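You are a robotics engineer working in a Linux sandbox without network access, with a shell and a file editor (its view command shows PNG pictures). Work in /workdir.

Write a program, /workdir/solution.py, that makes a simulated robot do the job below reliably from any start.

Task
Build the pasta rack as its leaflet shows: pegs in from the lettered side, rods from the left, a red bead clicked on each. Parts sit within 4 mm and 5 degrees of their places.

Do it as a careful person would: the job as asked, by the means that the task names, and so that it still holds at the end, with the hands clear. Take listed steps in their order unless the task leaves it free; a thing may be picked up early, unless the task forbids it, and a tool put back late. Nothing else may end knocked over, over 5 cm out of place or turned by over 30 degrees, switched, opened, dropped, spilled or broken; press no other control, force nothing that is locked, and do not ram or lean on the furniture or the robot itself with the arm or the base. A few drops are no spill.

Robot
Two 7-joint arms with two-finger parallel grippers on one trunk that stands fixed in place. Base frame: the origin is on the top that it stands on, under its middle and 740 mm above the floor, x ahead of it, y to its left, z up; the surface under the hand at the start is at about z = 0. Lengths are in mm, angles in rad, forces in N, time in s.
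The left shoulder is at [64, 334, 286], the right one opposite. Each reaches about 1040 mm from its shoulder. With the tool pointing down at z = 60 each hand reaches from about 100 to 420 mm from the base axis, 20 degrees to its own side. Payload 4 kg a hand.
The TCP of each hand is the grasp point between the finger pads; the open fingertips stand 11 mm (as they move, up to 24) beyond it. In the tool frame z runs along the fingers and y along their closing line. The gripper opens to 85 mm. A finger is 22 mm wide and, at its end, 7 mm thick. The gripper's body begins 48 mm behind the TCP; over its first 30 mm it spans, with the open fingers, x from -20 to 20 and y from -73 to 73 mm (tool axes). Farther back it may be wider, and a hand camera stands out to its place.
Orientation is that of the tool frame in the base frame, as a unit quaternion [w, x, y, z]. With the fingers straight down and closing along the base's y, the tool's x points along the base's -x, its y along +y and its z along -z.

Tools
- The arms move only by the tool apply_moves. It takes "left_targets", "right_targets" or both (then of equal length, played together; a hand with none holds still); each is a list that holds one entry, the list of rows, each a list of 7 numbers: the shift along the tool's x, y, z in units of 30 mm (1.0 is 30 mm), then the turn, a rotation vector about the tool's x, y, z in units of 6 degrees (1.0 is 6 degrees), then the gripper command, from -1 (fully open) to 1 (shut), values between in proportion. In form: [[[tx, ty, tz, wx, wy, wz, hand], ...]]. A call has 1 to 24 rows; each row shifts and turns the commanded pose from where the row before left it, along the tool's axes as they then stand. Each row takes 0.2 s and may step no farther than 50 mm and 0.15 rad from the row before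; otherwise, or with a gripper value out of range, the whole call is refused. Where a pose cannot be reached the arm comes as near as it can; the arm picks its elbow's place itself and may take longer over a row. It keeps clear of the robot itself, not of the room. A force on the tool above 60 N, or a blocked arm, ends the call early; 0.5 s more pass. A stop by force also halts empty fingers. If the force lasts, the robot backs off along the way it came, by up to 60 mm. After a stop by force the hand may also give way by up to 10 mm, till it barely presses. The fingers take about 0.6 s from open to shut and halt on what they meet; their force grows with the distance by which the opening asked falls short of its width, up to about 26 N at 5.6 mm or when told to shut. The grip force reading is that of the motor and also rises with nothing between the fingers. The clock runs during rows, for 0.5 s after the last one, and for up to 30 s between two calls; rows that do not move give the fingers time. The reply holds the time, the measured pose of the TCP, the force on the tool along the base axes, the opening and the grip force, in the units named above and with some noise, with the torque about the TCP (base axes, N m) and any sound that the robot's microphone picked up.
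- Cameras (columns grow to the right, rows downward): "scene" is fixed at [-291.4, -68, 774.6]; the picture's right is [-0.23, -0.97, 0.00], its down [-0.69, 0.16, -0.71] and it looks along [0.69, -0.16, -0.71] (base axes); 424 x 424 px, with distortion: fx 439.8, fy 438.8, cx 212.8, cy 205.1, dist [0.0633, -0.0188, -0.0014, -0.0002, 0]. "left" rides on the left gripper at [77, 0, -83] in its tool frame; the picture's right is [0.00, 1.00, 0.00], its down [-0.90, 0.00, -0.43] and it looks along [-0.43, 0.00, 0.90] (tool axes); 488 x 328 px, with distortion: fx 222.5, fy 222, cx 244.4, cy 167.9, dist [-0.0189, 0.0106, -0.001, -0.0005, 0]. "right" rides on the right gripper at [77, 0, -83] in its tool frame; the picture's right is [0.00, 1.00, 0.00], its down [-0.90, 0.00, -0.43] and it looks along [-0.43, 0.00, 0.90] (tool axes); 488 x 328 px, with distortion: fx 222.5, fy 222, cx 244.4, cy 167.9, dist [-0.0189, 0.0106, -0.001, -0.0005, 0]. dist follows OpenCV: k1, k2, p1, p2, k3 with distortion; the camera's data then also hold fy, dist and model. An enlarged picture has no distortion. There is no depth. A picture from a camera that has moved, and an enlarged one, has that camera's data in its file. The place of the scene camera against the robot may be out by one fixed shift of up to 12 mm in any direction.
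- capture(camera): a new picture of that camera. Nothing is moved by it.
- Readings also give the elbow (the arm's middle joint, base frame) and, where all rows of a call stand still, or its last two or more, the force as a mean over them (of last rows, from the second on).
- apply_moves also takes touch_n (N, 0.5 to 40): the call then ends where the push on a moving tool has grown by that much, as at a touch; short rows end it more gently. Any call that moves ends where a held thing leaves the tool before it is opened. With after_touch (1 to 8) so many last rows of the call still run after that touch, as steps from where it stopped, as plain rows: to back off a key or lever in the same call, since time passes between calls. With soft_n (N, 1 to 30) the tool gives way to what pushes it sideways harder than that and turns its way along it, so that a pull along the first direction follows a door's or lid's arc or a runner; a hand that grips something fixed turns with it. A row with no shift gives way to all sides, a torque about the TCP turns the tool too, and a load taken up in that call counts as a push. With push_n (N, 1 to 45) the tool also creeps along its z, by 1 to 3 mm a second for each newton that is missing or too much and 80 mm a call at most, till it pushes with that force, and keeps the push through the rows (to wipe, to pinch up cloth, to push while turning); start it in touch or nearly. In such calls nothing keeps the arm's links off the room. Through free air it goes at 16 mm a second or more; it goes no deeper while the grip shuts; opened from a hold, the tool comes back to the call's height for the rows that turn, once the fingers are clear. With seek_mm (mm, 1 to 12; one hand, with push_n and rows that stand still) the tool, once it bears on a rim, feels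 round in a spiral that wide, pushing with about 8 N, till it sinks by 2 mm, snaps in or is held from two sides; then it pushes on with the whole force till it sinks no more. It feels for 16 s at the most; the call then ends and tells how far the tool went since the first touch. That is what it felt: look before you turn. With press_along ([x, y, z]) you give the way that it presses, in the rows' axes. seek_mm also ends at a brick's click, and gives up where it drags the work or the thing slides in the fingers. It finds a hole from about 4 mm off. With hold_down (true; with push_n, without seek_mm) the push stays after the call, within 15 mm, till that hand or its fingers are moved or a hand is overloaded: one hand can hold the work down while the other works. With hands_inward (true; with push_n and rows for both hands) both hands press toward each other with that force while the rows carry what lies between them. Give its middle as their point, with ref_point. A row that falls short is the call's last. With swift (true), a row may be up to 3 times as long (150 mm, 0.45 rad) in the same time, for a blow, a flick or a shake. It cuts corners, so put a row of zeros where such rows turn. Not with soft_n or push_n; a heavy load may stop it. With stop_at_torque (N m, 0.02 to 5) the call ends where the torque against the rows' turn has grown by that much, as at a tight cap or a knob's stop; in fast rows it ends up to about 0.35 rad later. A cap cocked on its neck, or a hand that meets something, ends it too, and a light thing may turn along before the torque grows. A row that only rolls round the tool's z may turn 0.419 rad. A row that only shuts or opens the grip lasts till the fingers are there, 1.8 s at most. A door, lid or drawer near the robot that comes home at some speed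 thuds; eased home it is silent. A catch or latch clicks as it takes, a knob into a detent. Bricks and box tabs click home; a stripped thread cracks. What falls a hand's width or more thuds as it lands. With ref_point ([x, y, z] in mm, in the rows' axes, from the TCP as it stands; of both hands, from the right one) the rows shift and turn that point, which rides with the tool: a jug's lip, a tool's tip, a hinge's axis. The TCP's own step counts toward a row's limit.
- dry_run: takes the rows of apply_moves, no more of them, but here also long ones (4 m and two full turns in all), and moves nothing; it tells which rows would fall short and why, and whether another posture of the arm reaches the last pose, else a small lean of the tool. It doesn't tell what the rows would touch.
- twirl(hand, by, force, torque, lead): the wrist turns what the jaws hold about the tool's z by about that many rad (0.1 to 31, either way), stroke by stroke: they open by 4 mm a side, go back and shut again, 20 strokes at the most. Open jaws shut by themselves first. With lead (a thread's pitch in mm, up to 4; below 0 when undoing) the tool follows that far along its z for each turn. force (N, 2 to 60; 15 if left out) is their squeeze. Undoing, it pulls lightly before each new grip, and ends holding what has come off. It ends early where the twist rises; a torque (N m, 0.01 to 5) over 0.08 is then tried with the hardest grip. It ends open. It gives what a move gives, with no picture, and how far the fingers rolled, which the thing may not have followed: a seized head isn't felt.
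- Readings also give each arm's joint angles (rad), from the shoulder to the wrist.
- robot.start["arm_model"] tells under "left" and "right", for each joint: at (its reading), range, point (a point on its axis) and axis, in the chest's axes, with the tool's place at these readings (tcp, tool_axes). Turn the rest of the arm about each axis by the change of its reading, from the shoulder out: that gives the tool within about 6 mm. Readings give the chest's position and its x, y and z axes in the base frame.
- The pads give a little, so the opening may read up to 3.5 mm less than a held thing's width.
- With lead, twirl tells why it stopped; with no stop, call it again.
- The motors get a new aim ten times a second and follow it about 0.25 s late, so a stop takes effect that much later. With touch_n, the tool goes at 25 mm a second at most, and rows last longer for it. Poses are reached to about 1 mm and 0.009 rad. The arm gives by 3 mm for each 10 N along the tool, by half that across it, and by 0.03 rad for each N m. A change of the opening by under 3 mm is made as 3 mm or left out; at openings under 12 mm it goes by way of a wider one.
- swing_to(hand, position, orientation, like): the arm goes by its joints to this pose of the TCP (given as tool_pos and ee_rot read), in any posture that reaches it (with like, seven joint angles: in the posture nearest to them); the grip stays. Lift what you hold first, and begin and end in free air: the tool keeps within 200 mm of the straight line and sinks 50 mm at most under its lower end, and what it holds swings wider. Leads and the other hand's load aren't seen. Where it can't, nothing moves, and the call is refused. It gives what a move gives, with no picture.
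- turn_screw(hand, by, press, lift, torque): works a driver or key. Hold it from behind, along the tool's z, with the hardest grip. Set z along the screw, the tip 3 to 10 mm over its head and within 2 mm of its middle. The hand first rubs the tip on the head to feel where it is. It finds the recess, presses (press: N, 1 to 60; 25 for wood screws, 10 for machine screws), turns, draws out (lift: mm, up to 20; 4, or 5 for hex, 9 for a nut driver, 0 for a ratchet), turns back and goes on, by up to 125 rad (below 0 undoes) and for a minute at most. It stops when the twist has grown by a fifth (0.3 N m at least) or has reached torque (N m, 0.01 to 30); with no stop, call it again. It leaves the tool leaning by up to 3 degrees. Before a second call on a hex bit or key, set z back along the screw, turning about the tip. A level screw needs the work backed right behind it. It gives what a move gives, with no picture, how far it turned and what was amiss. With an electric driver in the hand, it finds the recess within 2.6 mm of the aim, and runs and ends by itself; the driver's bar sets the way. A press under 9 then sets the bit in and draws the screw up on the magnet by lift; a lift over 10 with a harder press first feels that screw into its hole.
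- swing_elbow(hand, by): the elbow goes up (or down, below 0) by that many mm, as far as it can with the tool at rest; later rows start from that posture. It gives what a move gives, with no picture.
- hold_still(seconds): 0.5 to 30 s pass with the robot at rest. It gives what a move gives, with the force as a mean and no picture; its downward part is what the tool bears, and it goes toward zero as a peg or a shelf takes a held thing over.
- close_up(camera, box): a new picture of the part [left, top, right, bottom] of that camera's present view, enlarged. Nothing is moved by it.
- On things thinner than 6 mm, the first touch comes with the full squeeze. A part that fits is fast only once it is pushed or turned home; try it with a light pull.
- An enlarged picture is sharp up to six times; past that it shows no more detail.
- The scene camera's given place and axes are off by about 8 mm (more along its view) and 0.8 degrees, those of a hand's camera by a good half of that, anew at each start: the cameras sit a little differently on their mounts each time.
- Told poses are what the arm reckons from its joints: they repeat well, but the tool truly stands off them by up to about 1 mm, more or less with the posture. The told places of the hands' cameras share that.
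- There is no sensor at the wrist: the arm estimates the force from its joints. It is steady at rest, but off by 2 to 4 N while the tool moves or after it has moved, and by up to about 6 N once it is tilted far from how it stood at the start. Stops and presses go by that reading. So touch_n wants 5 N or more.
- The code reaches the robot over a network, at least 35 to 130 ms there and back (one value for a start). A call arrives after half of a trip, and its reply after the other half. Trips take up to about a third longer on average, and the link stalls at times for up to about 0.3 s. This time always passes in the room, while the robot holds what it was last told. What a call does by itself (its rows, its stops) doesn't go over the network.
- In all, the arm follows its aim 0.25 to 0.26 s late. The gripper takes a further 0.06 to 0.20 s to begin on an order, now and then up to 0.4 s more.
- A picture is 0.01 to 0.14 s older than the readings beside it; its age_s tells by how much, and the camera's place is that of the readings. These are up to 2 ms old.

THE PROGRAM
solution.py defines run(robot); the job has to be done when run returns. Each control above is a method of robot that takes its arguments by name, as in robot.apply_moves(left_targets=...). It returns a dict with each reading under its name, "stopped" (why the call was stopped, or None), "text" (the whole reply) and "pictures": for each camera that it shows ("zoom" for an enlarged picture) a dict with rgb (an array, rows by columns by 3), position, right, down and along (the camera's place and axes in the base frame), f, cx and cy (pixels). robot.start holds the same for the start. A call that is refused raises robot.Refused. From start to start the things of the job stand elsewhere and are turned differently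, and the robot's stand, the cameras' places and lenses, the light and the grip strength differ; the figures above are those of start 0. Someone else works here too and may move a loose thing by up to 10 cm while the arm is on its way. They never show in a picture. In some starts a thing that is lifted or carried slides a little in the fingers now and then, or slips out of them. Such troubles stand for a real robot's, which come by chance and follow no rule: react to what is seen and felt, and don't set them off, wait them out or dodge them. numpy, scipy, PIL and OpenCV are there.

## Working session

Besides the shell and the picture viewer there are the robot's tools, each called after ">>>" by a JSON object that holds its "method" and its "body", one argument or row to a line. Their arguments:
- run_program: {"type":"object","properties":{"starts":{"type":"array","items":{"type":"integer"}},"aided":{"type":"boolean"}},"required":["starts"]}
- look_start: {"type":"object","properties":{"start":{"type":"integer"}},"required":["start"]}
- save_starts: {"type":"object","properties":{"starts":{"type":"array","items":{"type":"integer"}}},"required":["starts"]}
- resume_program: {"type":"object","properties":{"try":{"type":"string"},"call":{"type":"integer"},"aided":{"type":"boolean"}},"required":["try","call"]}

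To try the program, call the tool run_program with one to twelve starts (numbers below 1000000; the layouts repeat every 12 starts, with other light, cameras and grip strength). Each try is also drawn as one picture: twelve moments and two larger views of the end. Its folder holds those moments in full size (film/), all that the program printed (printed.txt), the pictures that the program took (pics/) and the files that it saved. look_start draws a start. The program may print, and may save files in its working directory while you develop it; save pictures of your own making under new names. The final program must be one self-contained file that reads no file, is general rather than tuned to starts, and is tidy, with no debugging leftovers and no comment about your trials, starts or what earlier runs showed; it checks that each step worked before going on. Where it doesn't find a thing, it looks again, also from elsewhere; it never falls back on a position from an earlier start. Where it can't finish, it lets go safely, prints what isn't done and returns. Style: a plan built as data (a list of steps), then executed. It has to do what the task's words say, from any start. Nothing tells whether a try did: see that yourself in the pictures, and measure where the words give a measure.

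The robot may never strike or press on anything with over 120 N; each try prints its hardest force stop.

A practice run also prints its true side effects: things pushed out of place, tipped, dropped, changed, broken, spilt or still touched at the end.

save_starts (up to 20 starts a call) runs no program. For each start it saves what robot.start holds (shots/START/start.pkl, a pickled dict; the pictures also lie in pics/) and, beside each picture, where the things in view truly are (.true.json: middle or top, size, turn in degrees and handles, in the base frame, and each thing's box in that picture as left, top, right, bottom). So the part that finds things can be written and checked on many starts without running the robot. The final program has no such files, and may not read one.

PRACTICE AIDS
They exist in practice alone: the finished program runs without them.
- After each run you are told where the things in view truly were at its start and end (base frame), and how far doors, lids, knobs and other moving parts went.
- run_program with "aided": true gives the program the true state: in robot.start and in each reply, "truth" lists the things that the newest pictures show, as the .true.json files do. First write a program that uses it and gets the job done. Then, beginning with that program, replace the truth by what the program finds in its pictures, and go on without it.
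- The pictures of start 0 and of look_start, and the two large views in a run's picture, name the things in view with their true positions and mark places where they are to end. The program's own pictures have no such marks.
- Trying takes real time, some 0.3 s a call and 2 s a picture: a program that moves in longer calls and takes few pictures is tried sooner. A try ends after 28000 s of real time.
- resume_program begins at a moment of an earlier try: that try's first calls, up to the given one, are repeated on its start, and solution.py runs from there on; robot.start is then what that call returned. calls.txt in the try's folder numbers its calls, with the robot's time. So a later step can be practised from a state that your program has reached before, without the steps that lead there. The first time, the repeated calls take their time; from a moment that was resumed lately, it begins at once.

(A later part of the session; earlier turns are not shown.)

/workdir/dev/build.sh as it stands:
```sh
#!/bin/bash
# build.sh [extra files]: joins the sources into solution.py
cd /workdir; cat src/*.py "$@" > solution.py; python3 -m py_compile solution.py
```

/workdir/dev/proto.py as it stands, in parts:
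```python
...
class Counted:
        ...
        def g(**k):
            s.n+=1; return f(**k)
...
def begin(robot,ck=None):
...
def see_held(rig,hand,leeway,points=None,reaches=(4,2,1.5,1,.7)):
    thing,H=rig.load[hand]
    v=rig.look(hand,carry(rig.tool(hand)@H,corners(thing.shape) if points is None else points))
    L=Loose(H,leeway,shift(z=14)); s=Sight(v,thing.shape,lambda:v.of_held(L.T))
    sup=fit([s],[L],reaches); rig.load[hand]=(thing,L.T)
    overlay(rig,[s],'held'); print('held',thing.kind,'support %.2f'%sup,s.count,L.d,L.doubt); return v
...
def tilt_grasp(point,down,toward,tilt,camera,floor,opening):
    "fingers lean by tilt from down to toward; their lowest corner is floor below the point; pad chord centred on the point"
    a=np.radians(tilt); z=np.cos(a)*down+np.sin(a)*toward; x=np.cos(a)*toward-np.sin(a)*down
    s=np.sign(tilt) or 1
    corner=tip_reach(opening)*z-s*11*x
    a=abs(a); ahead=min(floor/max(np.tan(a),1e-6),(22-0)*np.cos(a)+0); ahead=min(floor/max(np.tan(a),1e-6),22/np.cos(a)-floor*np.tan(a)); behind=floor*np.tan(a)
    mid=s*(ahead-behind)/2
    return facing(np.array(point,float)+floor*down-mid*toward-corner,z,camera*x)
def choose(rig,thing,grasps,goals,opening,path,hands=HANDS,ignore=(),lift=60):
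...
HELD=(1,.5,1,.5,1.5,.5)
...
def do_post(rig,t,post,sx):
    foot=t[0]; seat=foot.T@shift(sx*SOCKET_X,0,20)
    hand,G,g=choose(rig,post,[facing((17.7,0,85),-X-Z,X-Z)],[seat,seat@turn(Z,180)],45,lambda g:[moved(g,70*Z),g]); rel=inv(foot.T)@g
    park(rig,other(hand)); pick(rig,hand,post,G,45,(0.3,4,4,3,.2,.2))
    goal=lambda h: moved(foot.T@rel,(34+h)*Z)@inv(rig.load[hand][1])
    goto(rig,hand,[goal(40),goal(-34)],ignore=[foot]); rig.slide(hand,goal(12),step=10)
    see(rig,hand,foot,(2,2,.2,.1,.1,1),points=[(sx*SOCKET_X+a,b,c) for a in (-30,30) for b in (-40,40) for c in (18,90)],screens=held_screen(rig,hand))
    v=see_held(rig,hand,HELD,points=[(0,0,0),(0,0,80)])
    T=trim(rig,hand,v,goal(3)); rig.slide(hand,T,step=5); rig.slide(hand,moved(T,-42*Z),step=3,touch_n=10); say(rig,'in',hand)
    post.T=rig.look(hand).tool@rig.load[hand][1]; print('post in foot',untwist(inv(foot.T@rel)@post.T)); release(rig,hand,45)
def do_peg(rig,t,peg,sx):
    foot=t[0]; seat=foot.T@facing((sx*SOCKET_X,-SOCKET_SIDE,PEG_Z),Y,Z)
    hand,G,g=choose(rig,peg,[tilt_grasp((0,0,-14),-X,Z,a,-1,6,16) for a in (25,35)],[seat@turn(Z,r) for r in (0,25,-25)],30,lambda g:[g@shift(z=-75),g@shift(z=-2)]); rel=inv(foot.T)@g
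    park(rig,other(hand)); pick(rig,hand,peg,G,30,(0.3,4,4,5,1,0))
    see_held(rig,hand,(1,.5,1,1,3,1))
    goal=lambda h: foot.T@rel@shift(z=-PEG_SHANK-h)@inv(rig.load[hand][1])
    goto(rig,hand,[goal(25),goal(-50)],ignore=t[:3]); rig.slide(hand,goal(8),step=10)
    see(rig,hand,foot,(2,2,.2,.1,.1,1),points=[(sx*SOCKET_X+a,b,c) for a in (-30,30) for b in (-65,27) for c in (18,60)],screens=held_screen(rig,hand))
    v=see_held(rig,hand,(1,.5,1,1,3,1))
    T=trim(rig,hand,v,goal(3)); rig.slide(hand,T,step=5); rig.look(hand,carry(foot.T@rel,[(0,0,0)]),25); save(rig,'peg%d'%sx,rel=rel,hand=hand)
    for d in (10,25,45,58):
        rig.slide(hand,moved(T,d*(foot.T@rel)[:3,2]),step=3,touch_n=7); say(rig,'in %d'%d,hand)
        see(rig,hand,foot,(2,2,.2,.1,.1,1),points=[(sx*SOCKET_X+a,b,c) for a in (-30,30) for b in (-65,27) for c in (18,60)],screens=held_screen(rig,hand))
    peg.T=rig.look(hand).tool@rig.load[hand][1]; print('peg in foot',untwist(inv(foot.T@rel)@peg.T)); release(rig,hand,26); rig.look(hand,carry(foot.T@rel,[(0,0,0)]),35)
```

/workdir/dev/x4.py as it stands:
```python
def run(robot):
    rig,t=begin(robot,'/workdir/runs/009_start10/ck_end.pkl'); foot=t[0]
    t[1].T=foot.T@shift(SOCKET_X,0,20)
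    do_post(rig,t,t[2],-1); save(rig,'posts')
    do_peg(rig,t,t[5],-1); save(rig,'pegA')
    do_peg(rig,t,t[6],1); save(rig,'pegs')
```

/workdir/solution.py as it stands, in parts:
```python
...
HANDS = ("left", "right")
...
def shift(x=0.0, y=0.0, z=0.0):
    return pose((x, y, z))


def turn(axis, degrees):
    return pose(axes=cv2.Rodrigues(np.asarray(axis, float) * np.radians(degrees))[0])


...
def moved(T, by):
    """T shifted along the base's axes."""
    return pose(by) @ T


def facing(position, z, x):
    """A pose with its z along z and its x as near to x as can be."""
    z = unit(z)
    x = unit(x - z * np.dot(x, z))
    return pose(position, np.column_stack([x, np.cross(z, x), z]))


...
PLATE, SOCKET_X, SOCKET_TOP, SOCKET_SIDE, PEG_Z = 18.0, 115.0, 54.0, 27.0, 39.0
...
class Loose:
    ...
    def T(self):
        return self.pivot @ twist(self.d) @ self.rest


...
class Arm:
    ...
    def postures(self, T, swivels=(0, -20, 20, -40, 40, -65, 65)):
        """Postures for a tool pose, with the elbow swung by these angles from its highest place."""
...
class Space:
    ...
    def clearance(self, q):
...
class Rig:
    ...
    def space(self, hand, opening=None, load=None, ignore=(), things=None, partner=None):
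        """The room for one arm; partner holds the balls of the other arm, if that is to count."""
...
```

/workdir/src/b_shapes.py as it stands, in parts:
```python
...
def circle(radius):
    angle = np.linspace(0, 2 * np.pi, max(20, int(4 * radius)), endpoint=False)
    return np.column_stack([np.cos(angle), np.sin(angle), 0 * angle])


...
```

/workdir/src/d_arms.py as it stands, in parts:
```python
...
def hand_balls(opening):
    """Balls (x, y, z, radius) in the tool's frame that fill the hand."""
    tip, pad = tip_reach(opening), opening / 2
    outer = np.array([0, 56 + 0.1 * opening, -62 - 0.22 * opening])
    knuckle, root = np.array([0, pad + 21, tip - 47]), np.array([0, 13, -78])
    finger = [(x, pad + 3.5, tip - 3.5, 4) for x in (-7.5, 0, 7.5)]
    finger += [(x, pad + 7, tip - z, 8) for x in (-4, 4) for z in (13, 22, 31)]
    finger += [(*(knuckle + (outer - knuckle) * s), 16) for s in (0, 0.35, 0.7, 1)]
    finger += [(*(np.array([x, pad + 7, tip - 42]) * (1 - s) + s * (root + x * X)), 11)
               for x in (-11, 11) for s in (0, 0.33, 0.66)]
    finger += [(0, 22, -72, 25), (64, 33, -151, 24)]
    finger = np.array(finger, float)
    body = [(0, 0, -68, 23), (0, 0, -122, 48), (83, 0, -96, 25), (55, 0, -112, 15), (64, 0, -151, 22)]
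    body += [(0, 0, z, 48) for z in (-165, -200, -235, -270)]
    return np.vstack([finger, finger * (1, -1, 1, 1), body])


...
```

View /tmp/m.png

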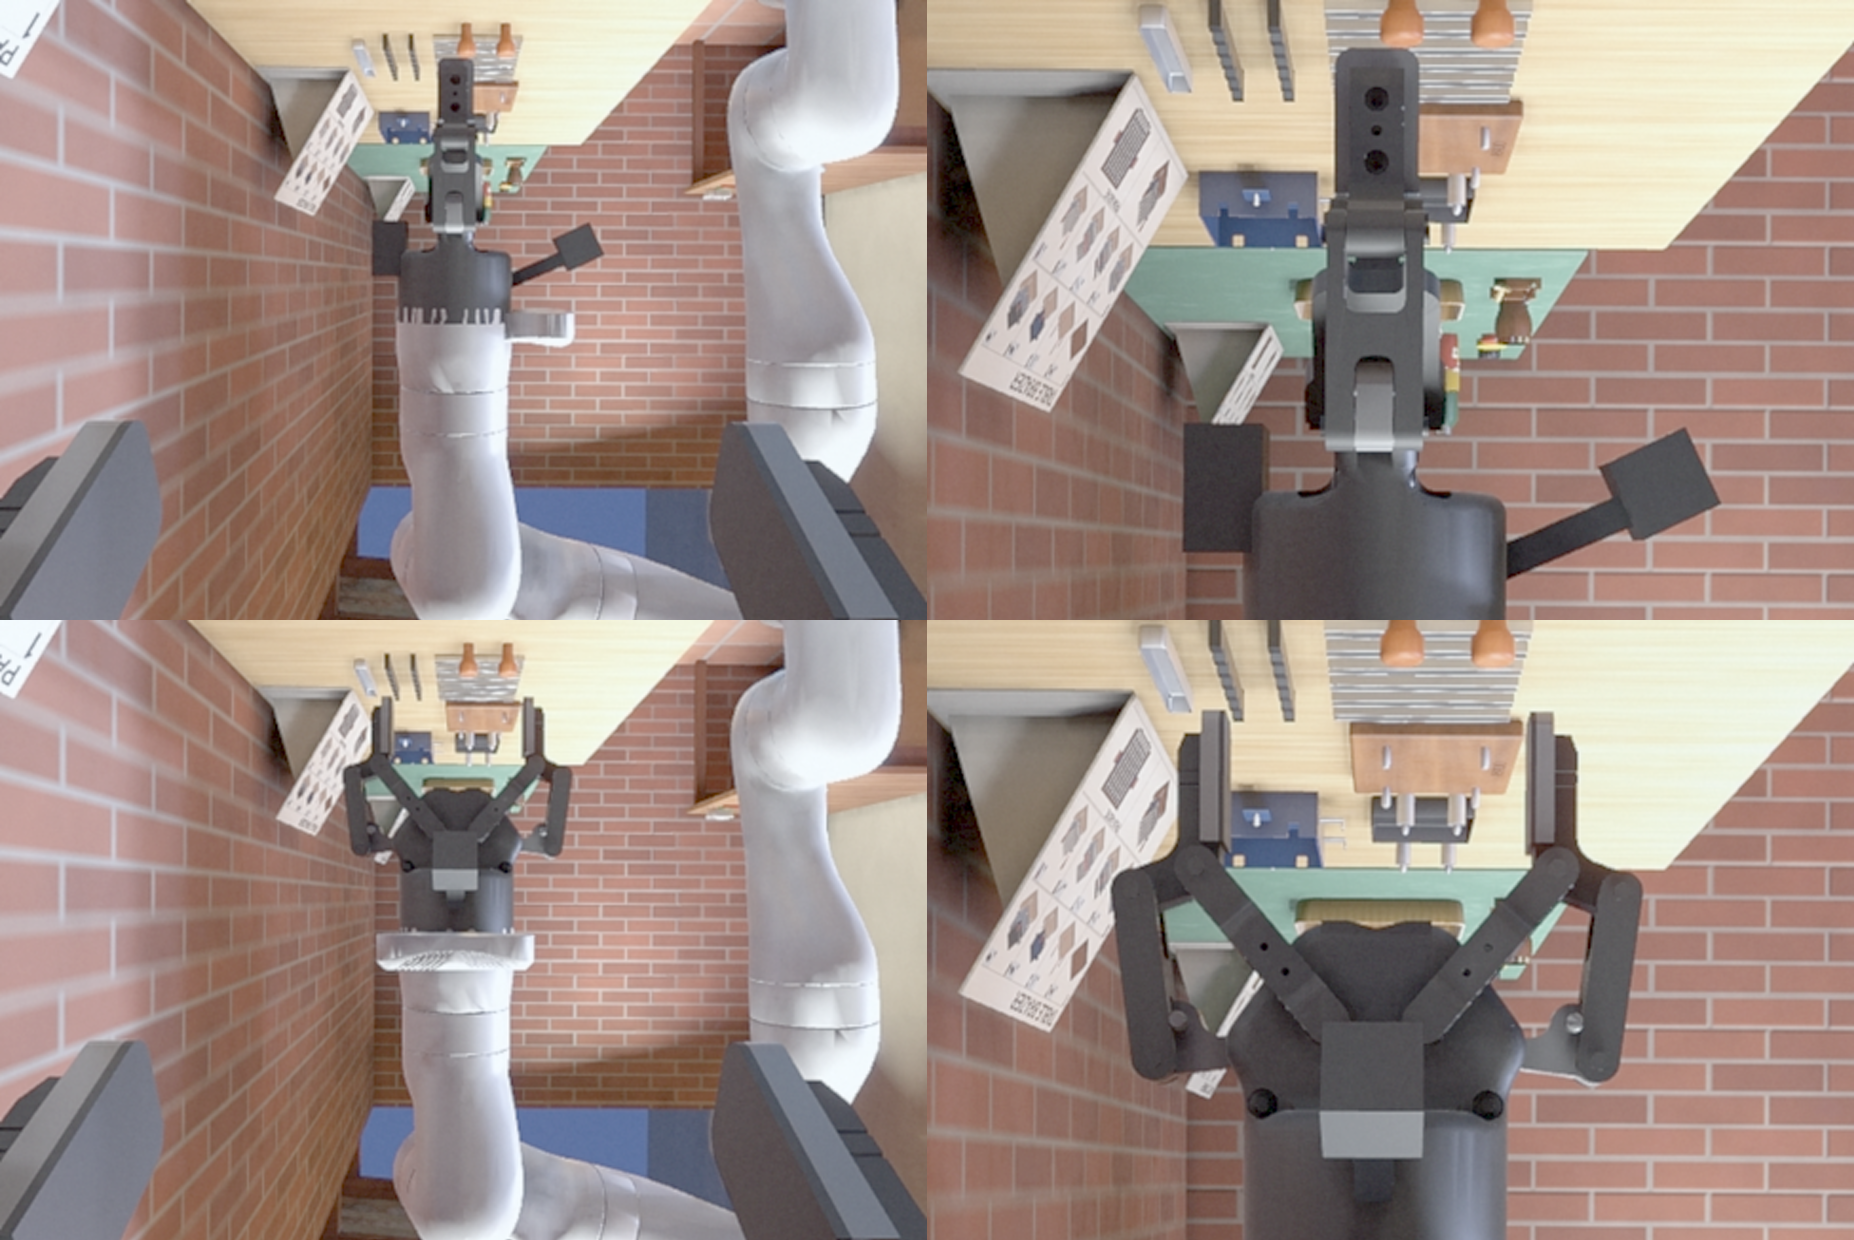

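```bash
cd /workdir; python3 - <<'EOF'
s=open('src/d_arms.py').read()
old=s[s.index("    outer = np.array([0, 56"):s.index("    finger = np.array(finger, float)")]
new='''    outer = np.array([0, 53.5 + 0.11 * opening, -64 - 0.22 * opening])
    knuckle, root = np.array([0, pad + 26, tip - 53]), np.array([0, 13, -78])
    finger = [(x, pad + 3.5, tip - 3.5, 3.8) for x in (-7.5, 0, 7.5)]
    finger += [(x, pad + 6.5, tip - z, 7.2) for x in (-4.5, 4.5) for z in (12, 22, 32)]
    finger += [(*(knuckle + (outer - knuckle) * s), 10.5) for s in (0, 0.25, 0.5, 0.75, 1)]
    finger += [(*(np.array([x, pad + 7.5, tip - 43]) * (1 - s) + s * (root + x * X)), 8)
               for x in (-9, 9) for s in (0, 0.25, 0.5)]
    finger += [(0, pad + 16, tip - 49, 10), (0, 22, -72, 23), (64, 33, -151, 24), (-40, 12, -100, 23)]
'''
open('src/d_arms.py','w').write(s.replace(old,new))
s=open('dev/proto.py').read()
s=s.replace("tilt_grasp((0,0,-14),-X,Z,a,-1,6,16)","tilt_grasp((0,0,-16.5),-X,Z,a,-1,6,16)")
open('dev/proto.py','w').write(s)
EOF
dev/build.sh dev/proto.py dev/x4.py; cat > /tmp/t.py <<'EOF'
exec(open('/workdir/solution.py').read())
class R: start=pickle.load(open('/workdir/shots/10/start.pkl','rb')); Refused=Exception
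rig,t=begin(R,'/workdir/runs/009_start10/ck_end.pkl'); foot=t[0];t[1].T=foot.T@shift(SOCKET_X,0,20)
seat=foot.T@shift(-SOCKET_X,0,20); t0=time.time()
choose(rig,t[2],[facing((17.7,0,85),-X-Z,X-Z)],[seat,seat@turn(Z,180)],45,lambda g:[moved(g,70*Z),g]); t[2].T=seat
for peg,sx in ((t[5],-1),(t[6],1)):
    seat=foot.T@facing((sx*SOCKET_X,-SOCKET_SIDE,PEG_Z),Y,Z)
    choose(rig,peg,[tilt_grasp((0,0,-16.5),-X,Z,a,-1,6,16) for a in (25,35)],[seat@turn(Z,r) for r in (0,25,-25)],30,lambda g:[g@shift(z=-75),g@shift(z=-2)])
print(time.time()-t0)
EOF
python3 /tmp/t.py
```

```text
choose NoneTraceback (most recent call last):
  File "/tmp/t.py", line 5, in <module>
    choose(rig,t[2],[facing((17.7,0,85),-X-Z,X-Z)],[seat,seat@turn(Z,180)],45,lambda g:[moved(g,70*Z),g]); t[2].T=seat
    ~~~~~~^^^^^^^^^^^^^^^^^^^^^^^^^^^^^^^^^^^^^^^^^^^^^^^^^^^^^^^^^^^^^^^^^^^^^^^^^^^^^^^^^^^^^^^^^^^^^^^
  File "<string>", line 1000, in choose
TypeError: 'NoneType' object is not subscriptable
```

```bash
cd /workdir; cat > /tmp/t2.py <<'EOF'
exec(open('/workdir/solution.py').read())
class R: start=pickle.load(open('/workdir/shots/10/start.pkl','rb')); Refused=Exception
rig,t=begin(R,'/workdir/runs/009_start10/ck_end.pkl'); foot=t[0];t[1].T=foot.T@shift(SOCKET_X,0,20)
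G=facing((17.7,0,85),-X-Z,X-Z); T=t[2].T@G
seat=foot.T@shift(-SOCKET_X,0,20)
def why(hand,T,opening,ignore):
    q=rig.arms[hand].postures(T); sp=rig.space(hand,opening,ignore=ignore)
    print(hand,len(q),sp.clearance(q) if len(q) else '')
    if len(q):
        for th in rig.things:
            if th not in ignore:
                c=rig.space(hand,opening,things=[th]).clearance(q).max()
                if c<1.5: print('  ',th.kind,th.middle,c)
for h in HANDS:
    why(h,T,45,[t[2]]); why(h,T@shift(z=-60),45,[t[2]])
    for g in (seat,seat@turn(Z,180)): why(h,g@G,45,[t[2]])
EOF
python3 /tmp/t2.py
```

```text
left 0 
left 0 
left 19 [-17.26 -17.26 -17.26 -17.26 -17.26 -17.26 -17.26 -17.26 -17.26 -28.04 -33.5  -17.26 -17.26 -17.26 -17.26 -68.95 -69.13 -72.65 -72.79]
   post [275.84 -56.02 134.85] -17.257283690446712
left 0 
right 14 [ -4.41  -4.41  -4.41  -4.41  -4.41  -4.41  -4.41  -4.41  -4.41  -4.41 -49.   -48.76 -47.96 -47.7 ]
   bar [ 393.  -183.    21.5] -4.411979356530181
right 15 [ 21.53  21.53  21.53  21.53  21.53  21.53  21.53  21.53  21.53   6.11  10.13 -59.27 -59.05 -58.13 -57.89]
right 22 [-17.26 -17.26 -17.26 -17.26 -17.26 -17.26 -17.26 -17.26 -17.26 -17.26 -17.26 -17.26 -17.26 -17.26 -17.26 -17.26 -43.66 -43.46 -45.46 -45.27 -17.26 -17.26]
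   post [275.84 -56.02 134.85] -17.258914313814174
right 0 
```

```bash
cd /workdir; python3 - <<'EOF'
s=open('dev/proto.py').read()
s=s.replace("choose(rig,post,[facing((17.7,0,85),-X-Z,X-Z)],","choose(rig,post,[tilt_grasp((0,0,z),-X,-Z,a,1,6.5,30) for a in (20,30,40,50,58) for z in (70,100,130)],")
s=s.replace("v=see_held(rig,hand,HELD,points=[(0,0,0),(0,0,80)])","v=see_held(rig,hand,HELD,points=[(0,0,0),(0,0,60)])")
open('dev/proto.py','w').write(s)
s=open('/tmp/t.py').read()
s=s.replace("[facing((17.7,0,85),-X-Z,X-Z)]","[tilt_grasp((0,0,z),-X,-Z,a,1,6.5,30) for a in (20,30,40,50,58) for z in (70,100,130)]")
open('/tmp/t.py','w').write(s)
EOF
dev/build.sh dev/proto.py dev/x4.py; python3 /tmp/t.py
```

```text
choose (np.float64(3.800061980323169), 'right', array([ 15.12,   0.  , 140.68, 173.03,   0.  , -49.61]), array([291.14, 173.44,  19.78,  -0.02,  -0.01, -93.82]))
choose NoneTraceback (most recent call last):
  File "/tmp/t.py", line 8, in <module>
    choose(rig,peg,[tilt_grasp((0,0,-16.5),-X,Z,a,-1,6,16) for a in (25,35)],[seat@turn(Z,r) for r in (0,25,-25)],30,lambda g:[g@shift(z=-75),g@shift(z=-2)])
    ~~~~~~^^^^^^^^^^^^^^^^^^^^^^^^^^^^^^^^^^^^^^^^^^^^^^^^^^^^^^^^^^^^^^^^^^^^^^^^^^^^^^^^^^^^^^^^^^^^^^^^^^^^^^^^^^^^^^^^^^^^^^^^^^^^^^^^^^^^^^^^^^^^^^^^^^^
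  File "<string>", line 1000, in choose
TypeError: 'NoneType' object is not subscriptable
```

```bash
cd /workdir; cat > dev/layouts.py <<'EOF'
import json,glob,numpy as np,cv2
def truth(s):
    seen={}
    for f in glob.glob('/workdir/shots/%d/pics/*.true.json'%s):
        d=json.load(open(f))
        for t in (d if isinstance(d,list) else d['things']): seen[(t['name'],tuple(t['centre']))]=t
    return list(seen.values())
if __name__=='__main__':
    ims=[]
    for s in range(12):
        im=np.full((330,620,3),255,np.uint8); P=lambda x,y:(int(340-y/3),int(270-x/3))
        for c,r in (((60,334),52),((60,-334),52),((0,0),55)): cv2.circle(im,P(*c),r//3,(0,0,0),1)
        for c in ((64,334),(64,-334)): cv2.circle(im,P(*c),277//3,(200,200,200),1)
        names=[]
        for t in truth(s):
            x,y,z=t['centre'];a=np.radians(t['yaw']);n=t['name'];sz=t['size'];col=(0,120,200)
            if 'post' in n: sz=[230,30]
            elif 'peg' in n or 'rod' in n and 'rest' not in n and sz[2]>200: sz=[sz[0],sz[2]]; col=(0,150,0)
            if 'bead' in n: col=(0,0,255)
            if 'bar' in n: col=(200,0,200)
            if not any(k in n for k in ('post','peg','drying','bead','bar','foot')): col=(120,120,120); names.append((n,t['centre'],t['size'],t['yaw']))
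            R=np.array([[np.cos(a),-np.sin(a)],[np.sin(a),np.cos(a)]])
            c=np.array([[1,1],[1,-1],[-1,-1],[-1,1]])*np.array(sz[:2])/2@R.T+(x,y)
            cv2.polylines(im,[np.array([P(*p) for p in c])],True,col,1)
            if 'foot' in n: cv2.circle(im,P(*(R@(0,-45)+(x,y))),3,col,-1)
            if 'peg' in n: cv2.circle(im,P(*(R@(0,-30)+(x,y))),3,col,-1)
            if 'drying' in n: cv2.circle(im,P(*(R@(0,135)+(x,y))),3,col,-1)
        print(s,names)
        cv2.putText(im,str(s),(5,20),0,.7,(0,0,0),2); cv2.rectangle(im,(0,0),(619,329),(0,0,0),1); ims.append(im)
    cv2.imwrite('/tmp/m.png',np.vstack([np.hstack(ims[k:k+3]) for k in range(0,12,3)]))
EOF
python3 dev/layouts.py
```

```text
0 []
1 []
2 []
3 []
4 []
5 [('leaflet', [577.0, 377.0, 133.0], [420.0, 193.0, 265.0], -94.0)]
6 []
7 [('rod rest', [264.0, 680.0, 10.0], [174.0, 220.0, 20.0], -91.0), ('leaflet', [516.0, 365.0, 133.0], [420.0, 193.0, 265.0], -91.0)]
8 []
9 []
10 []
11 []
```

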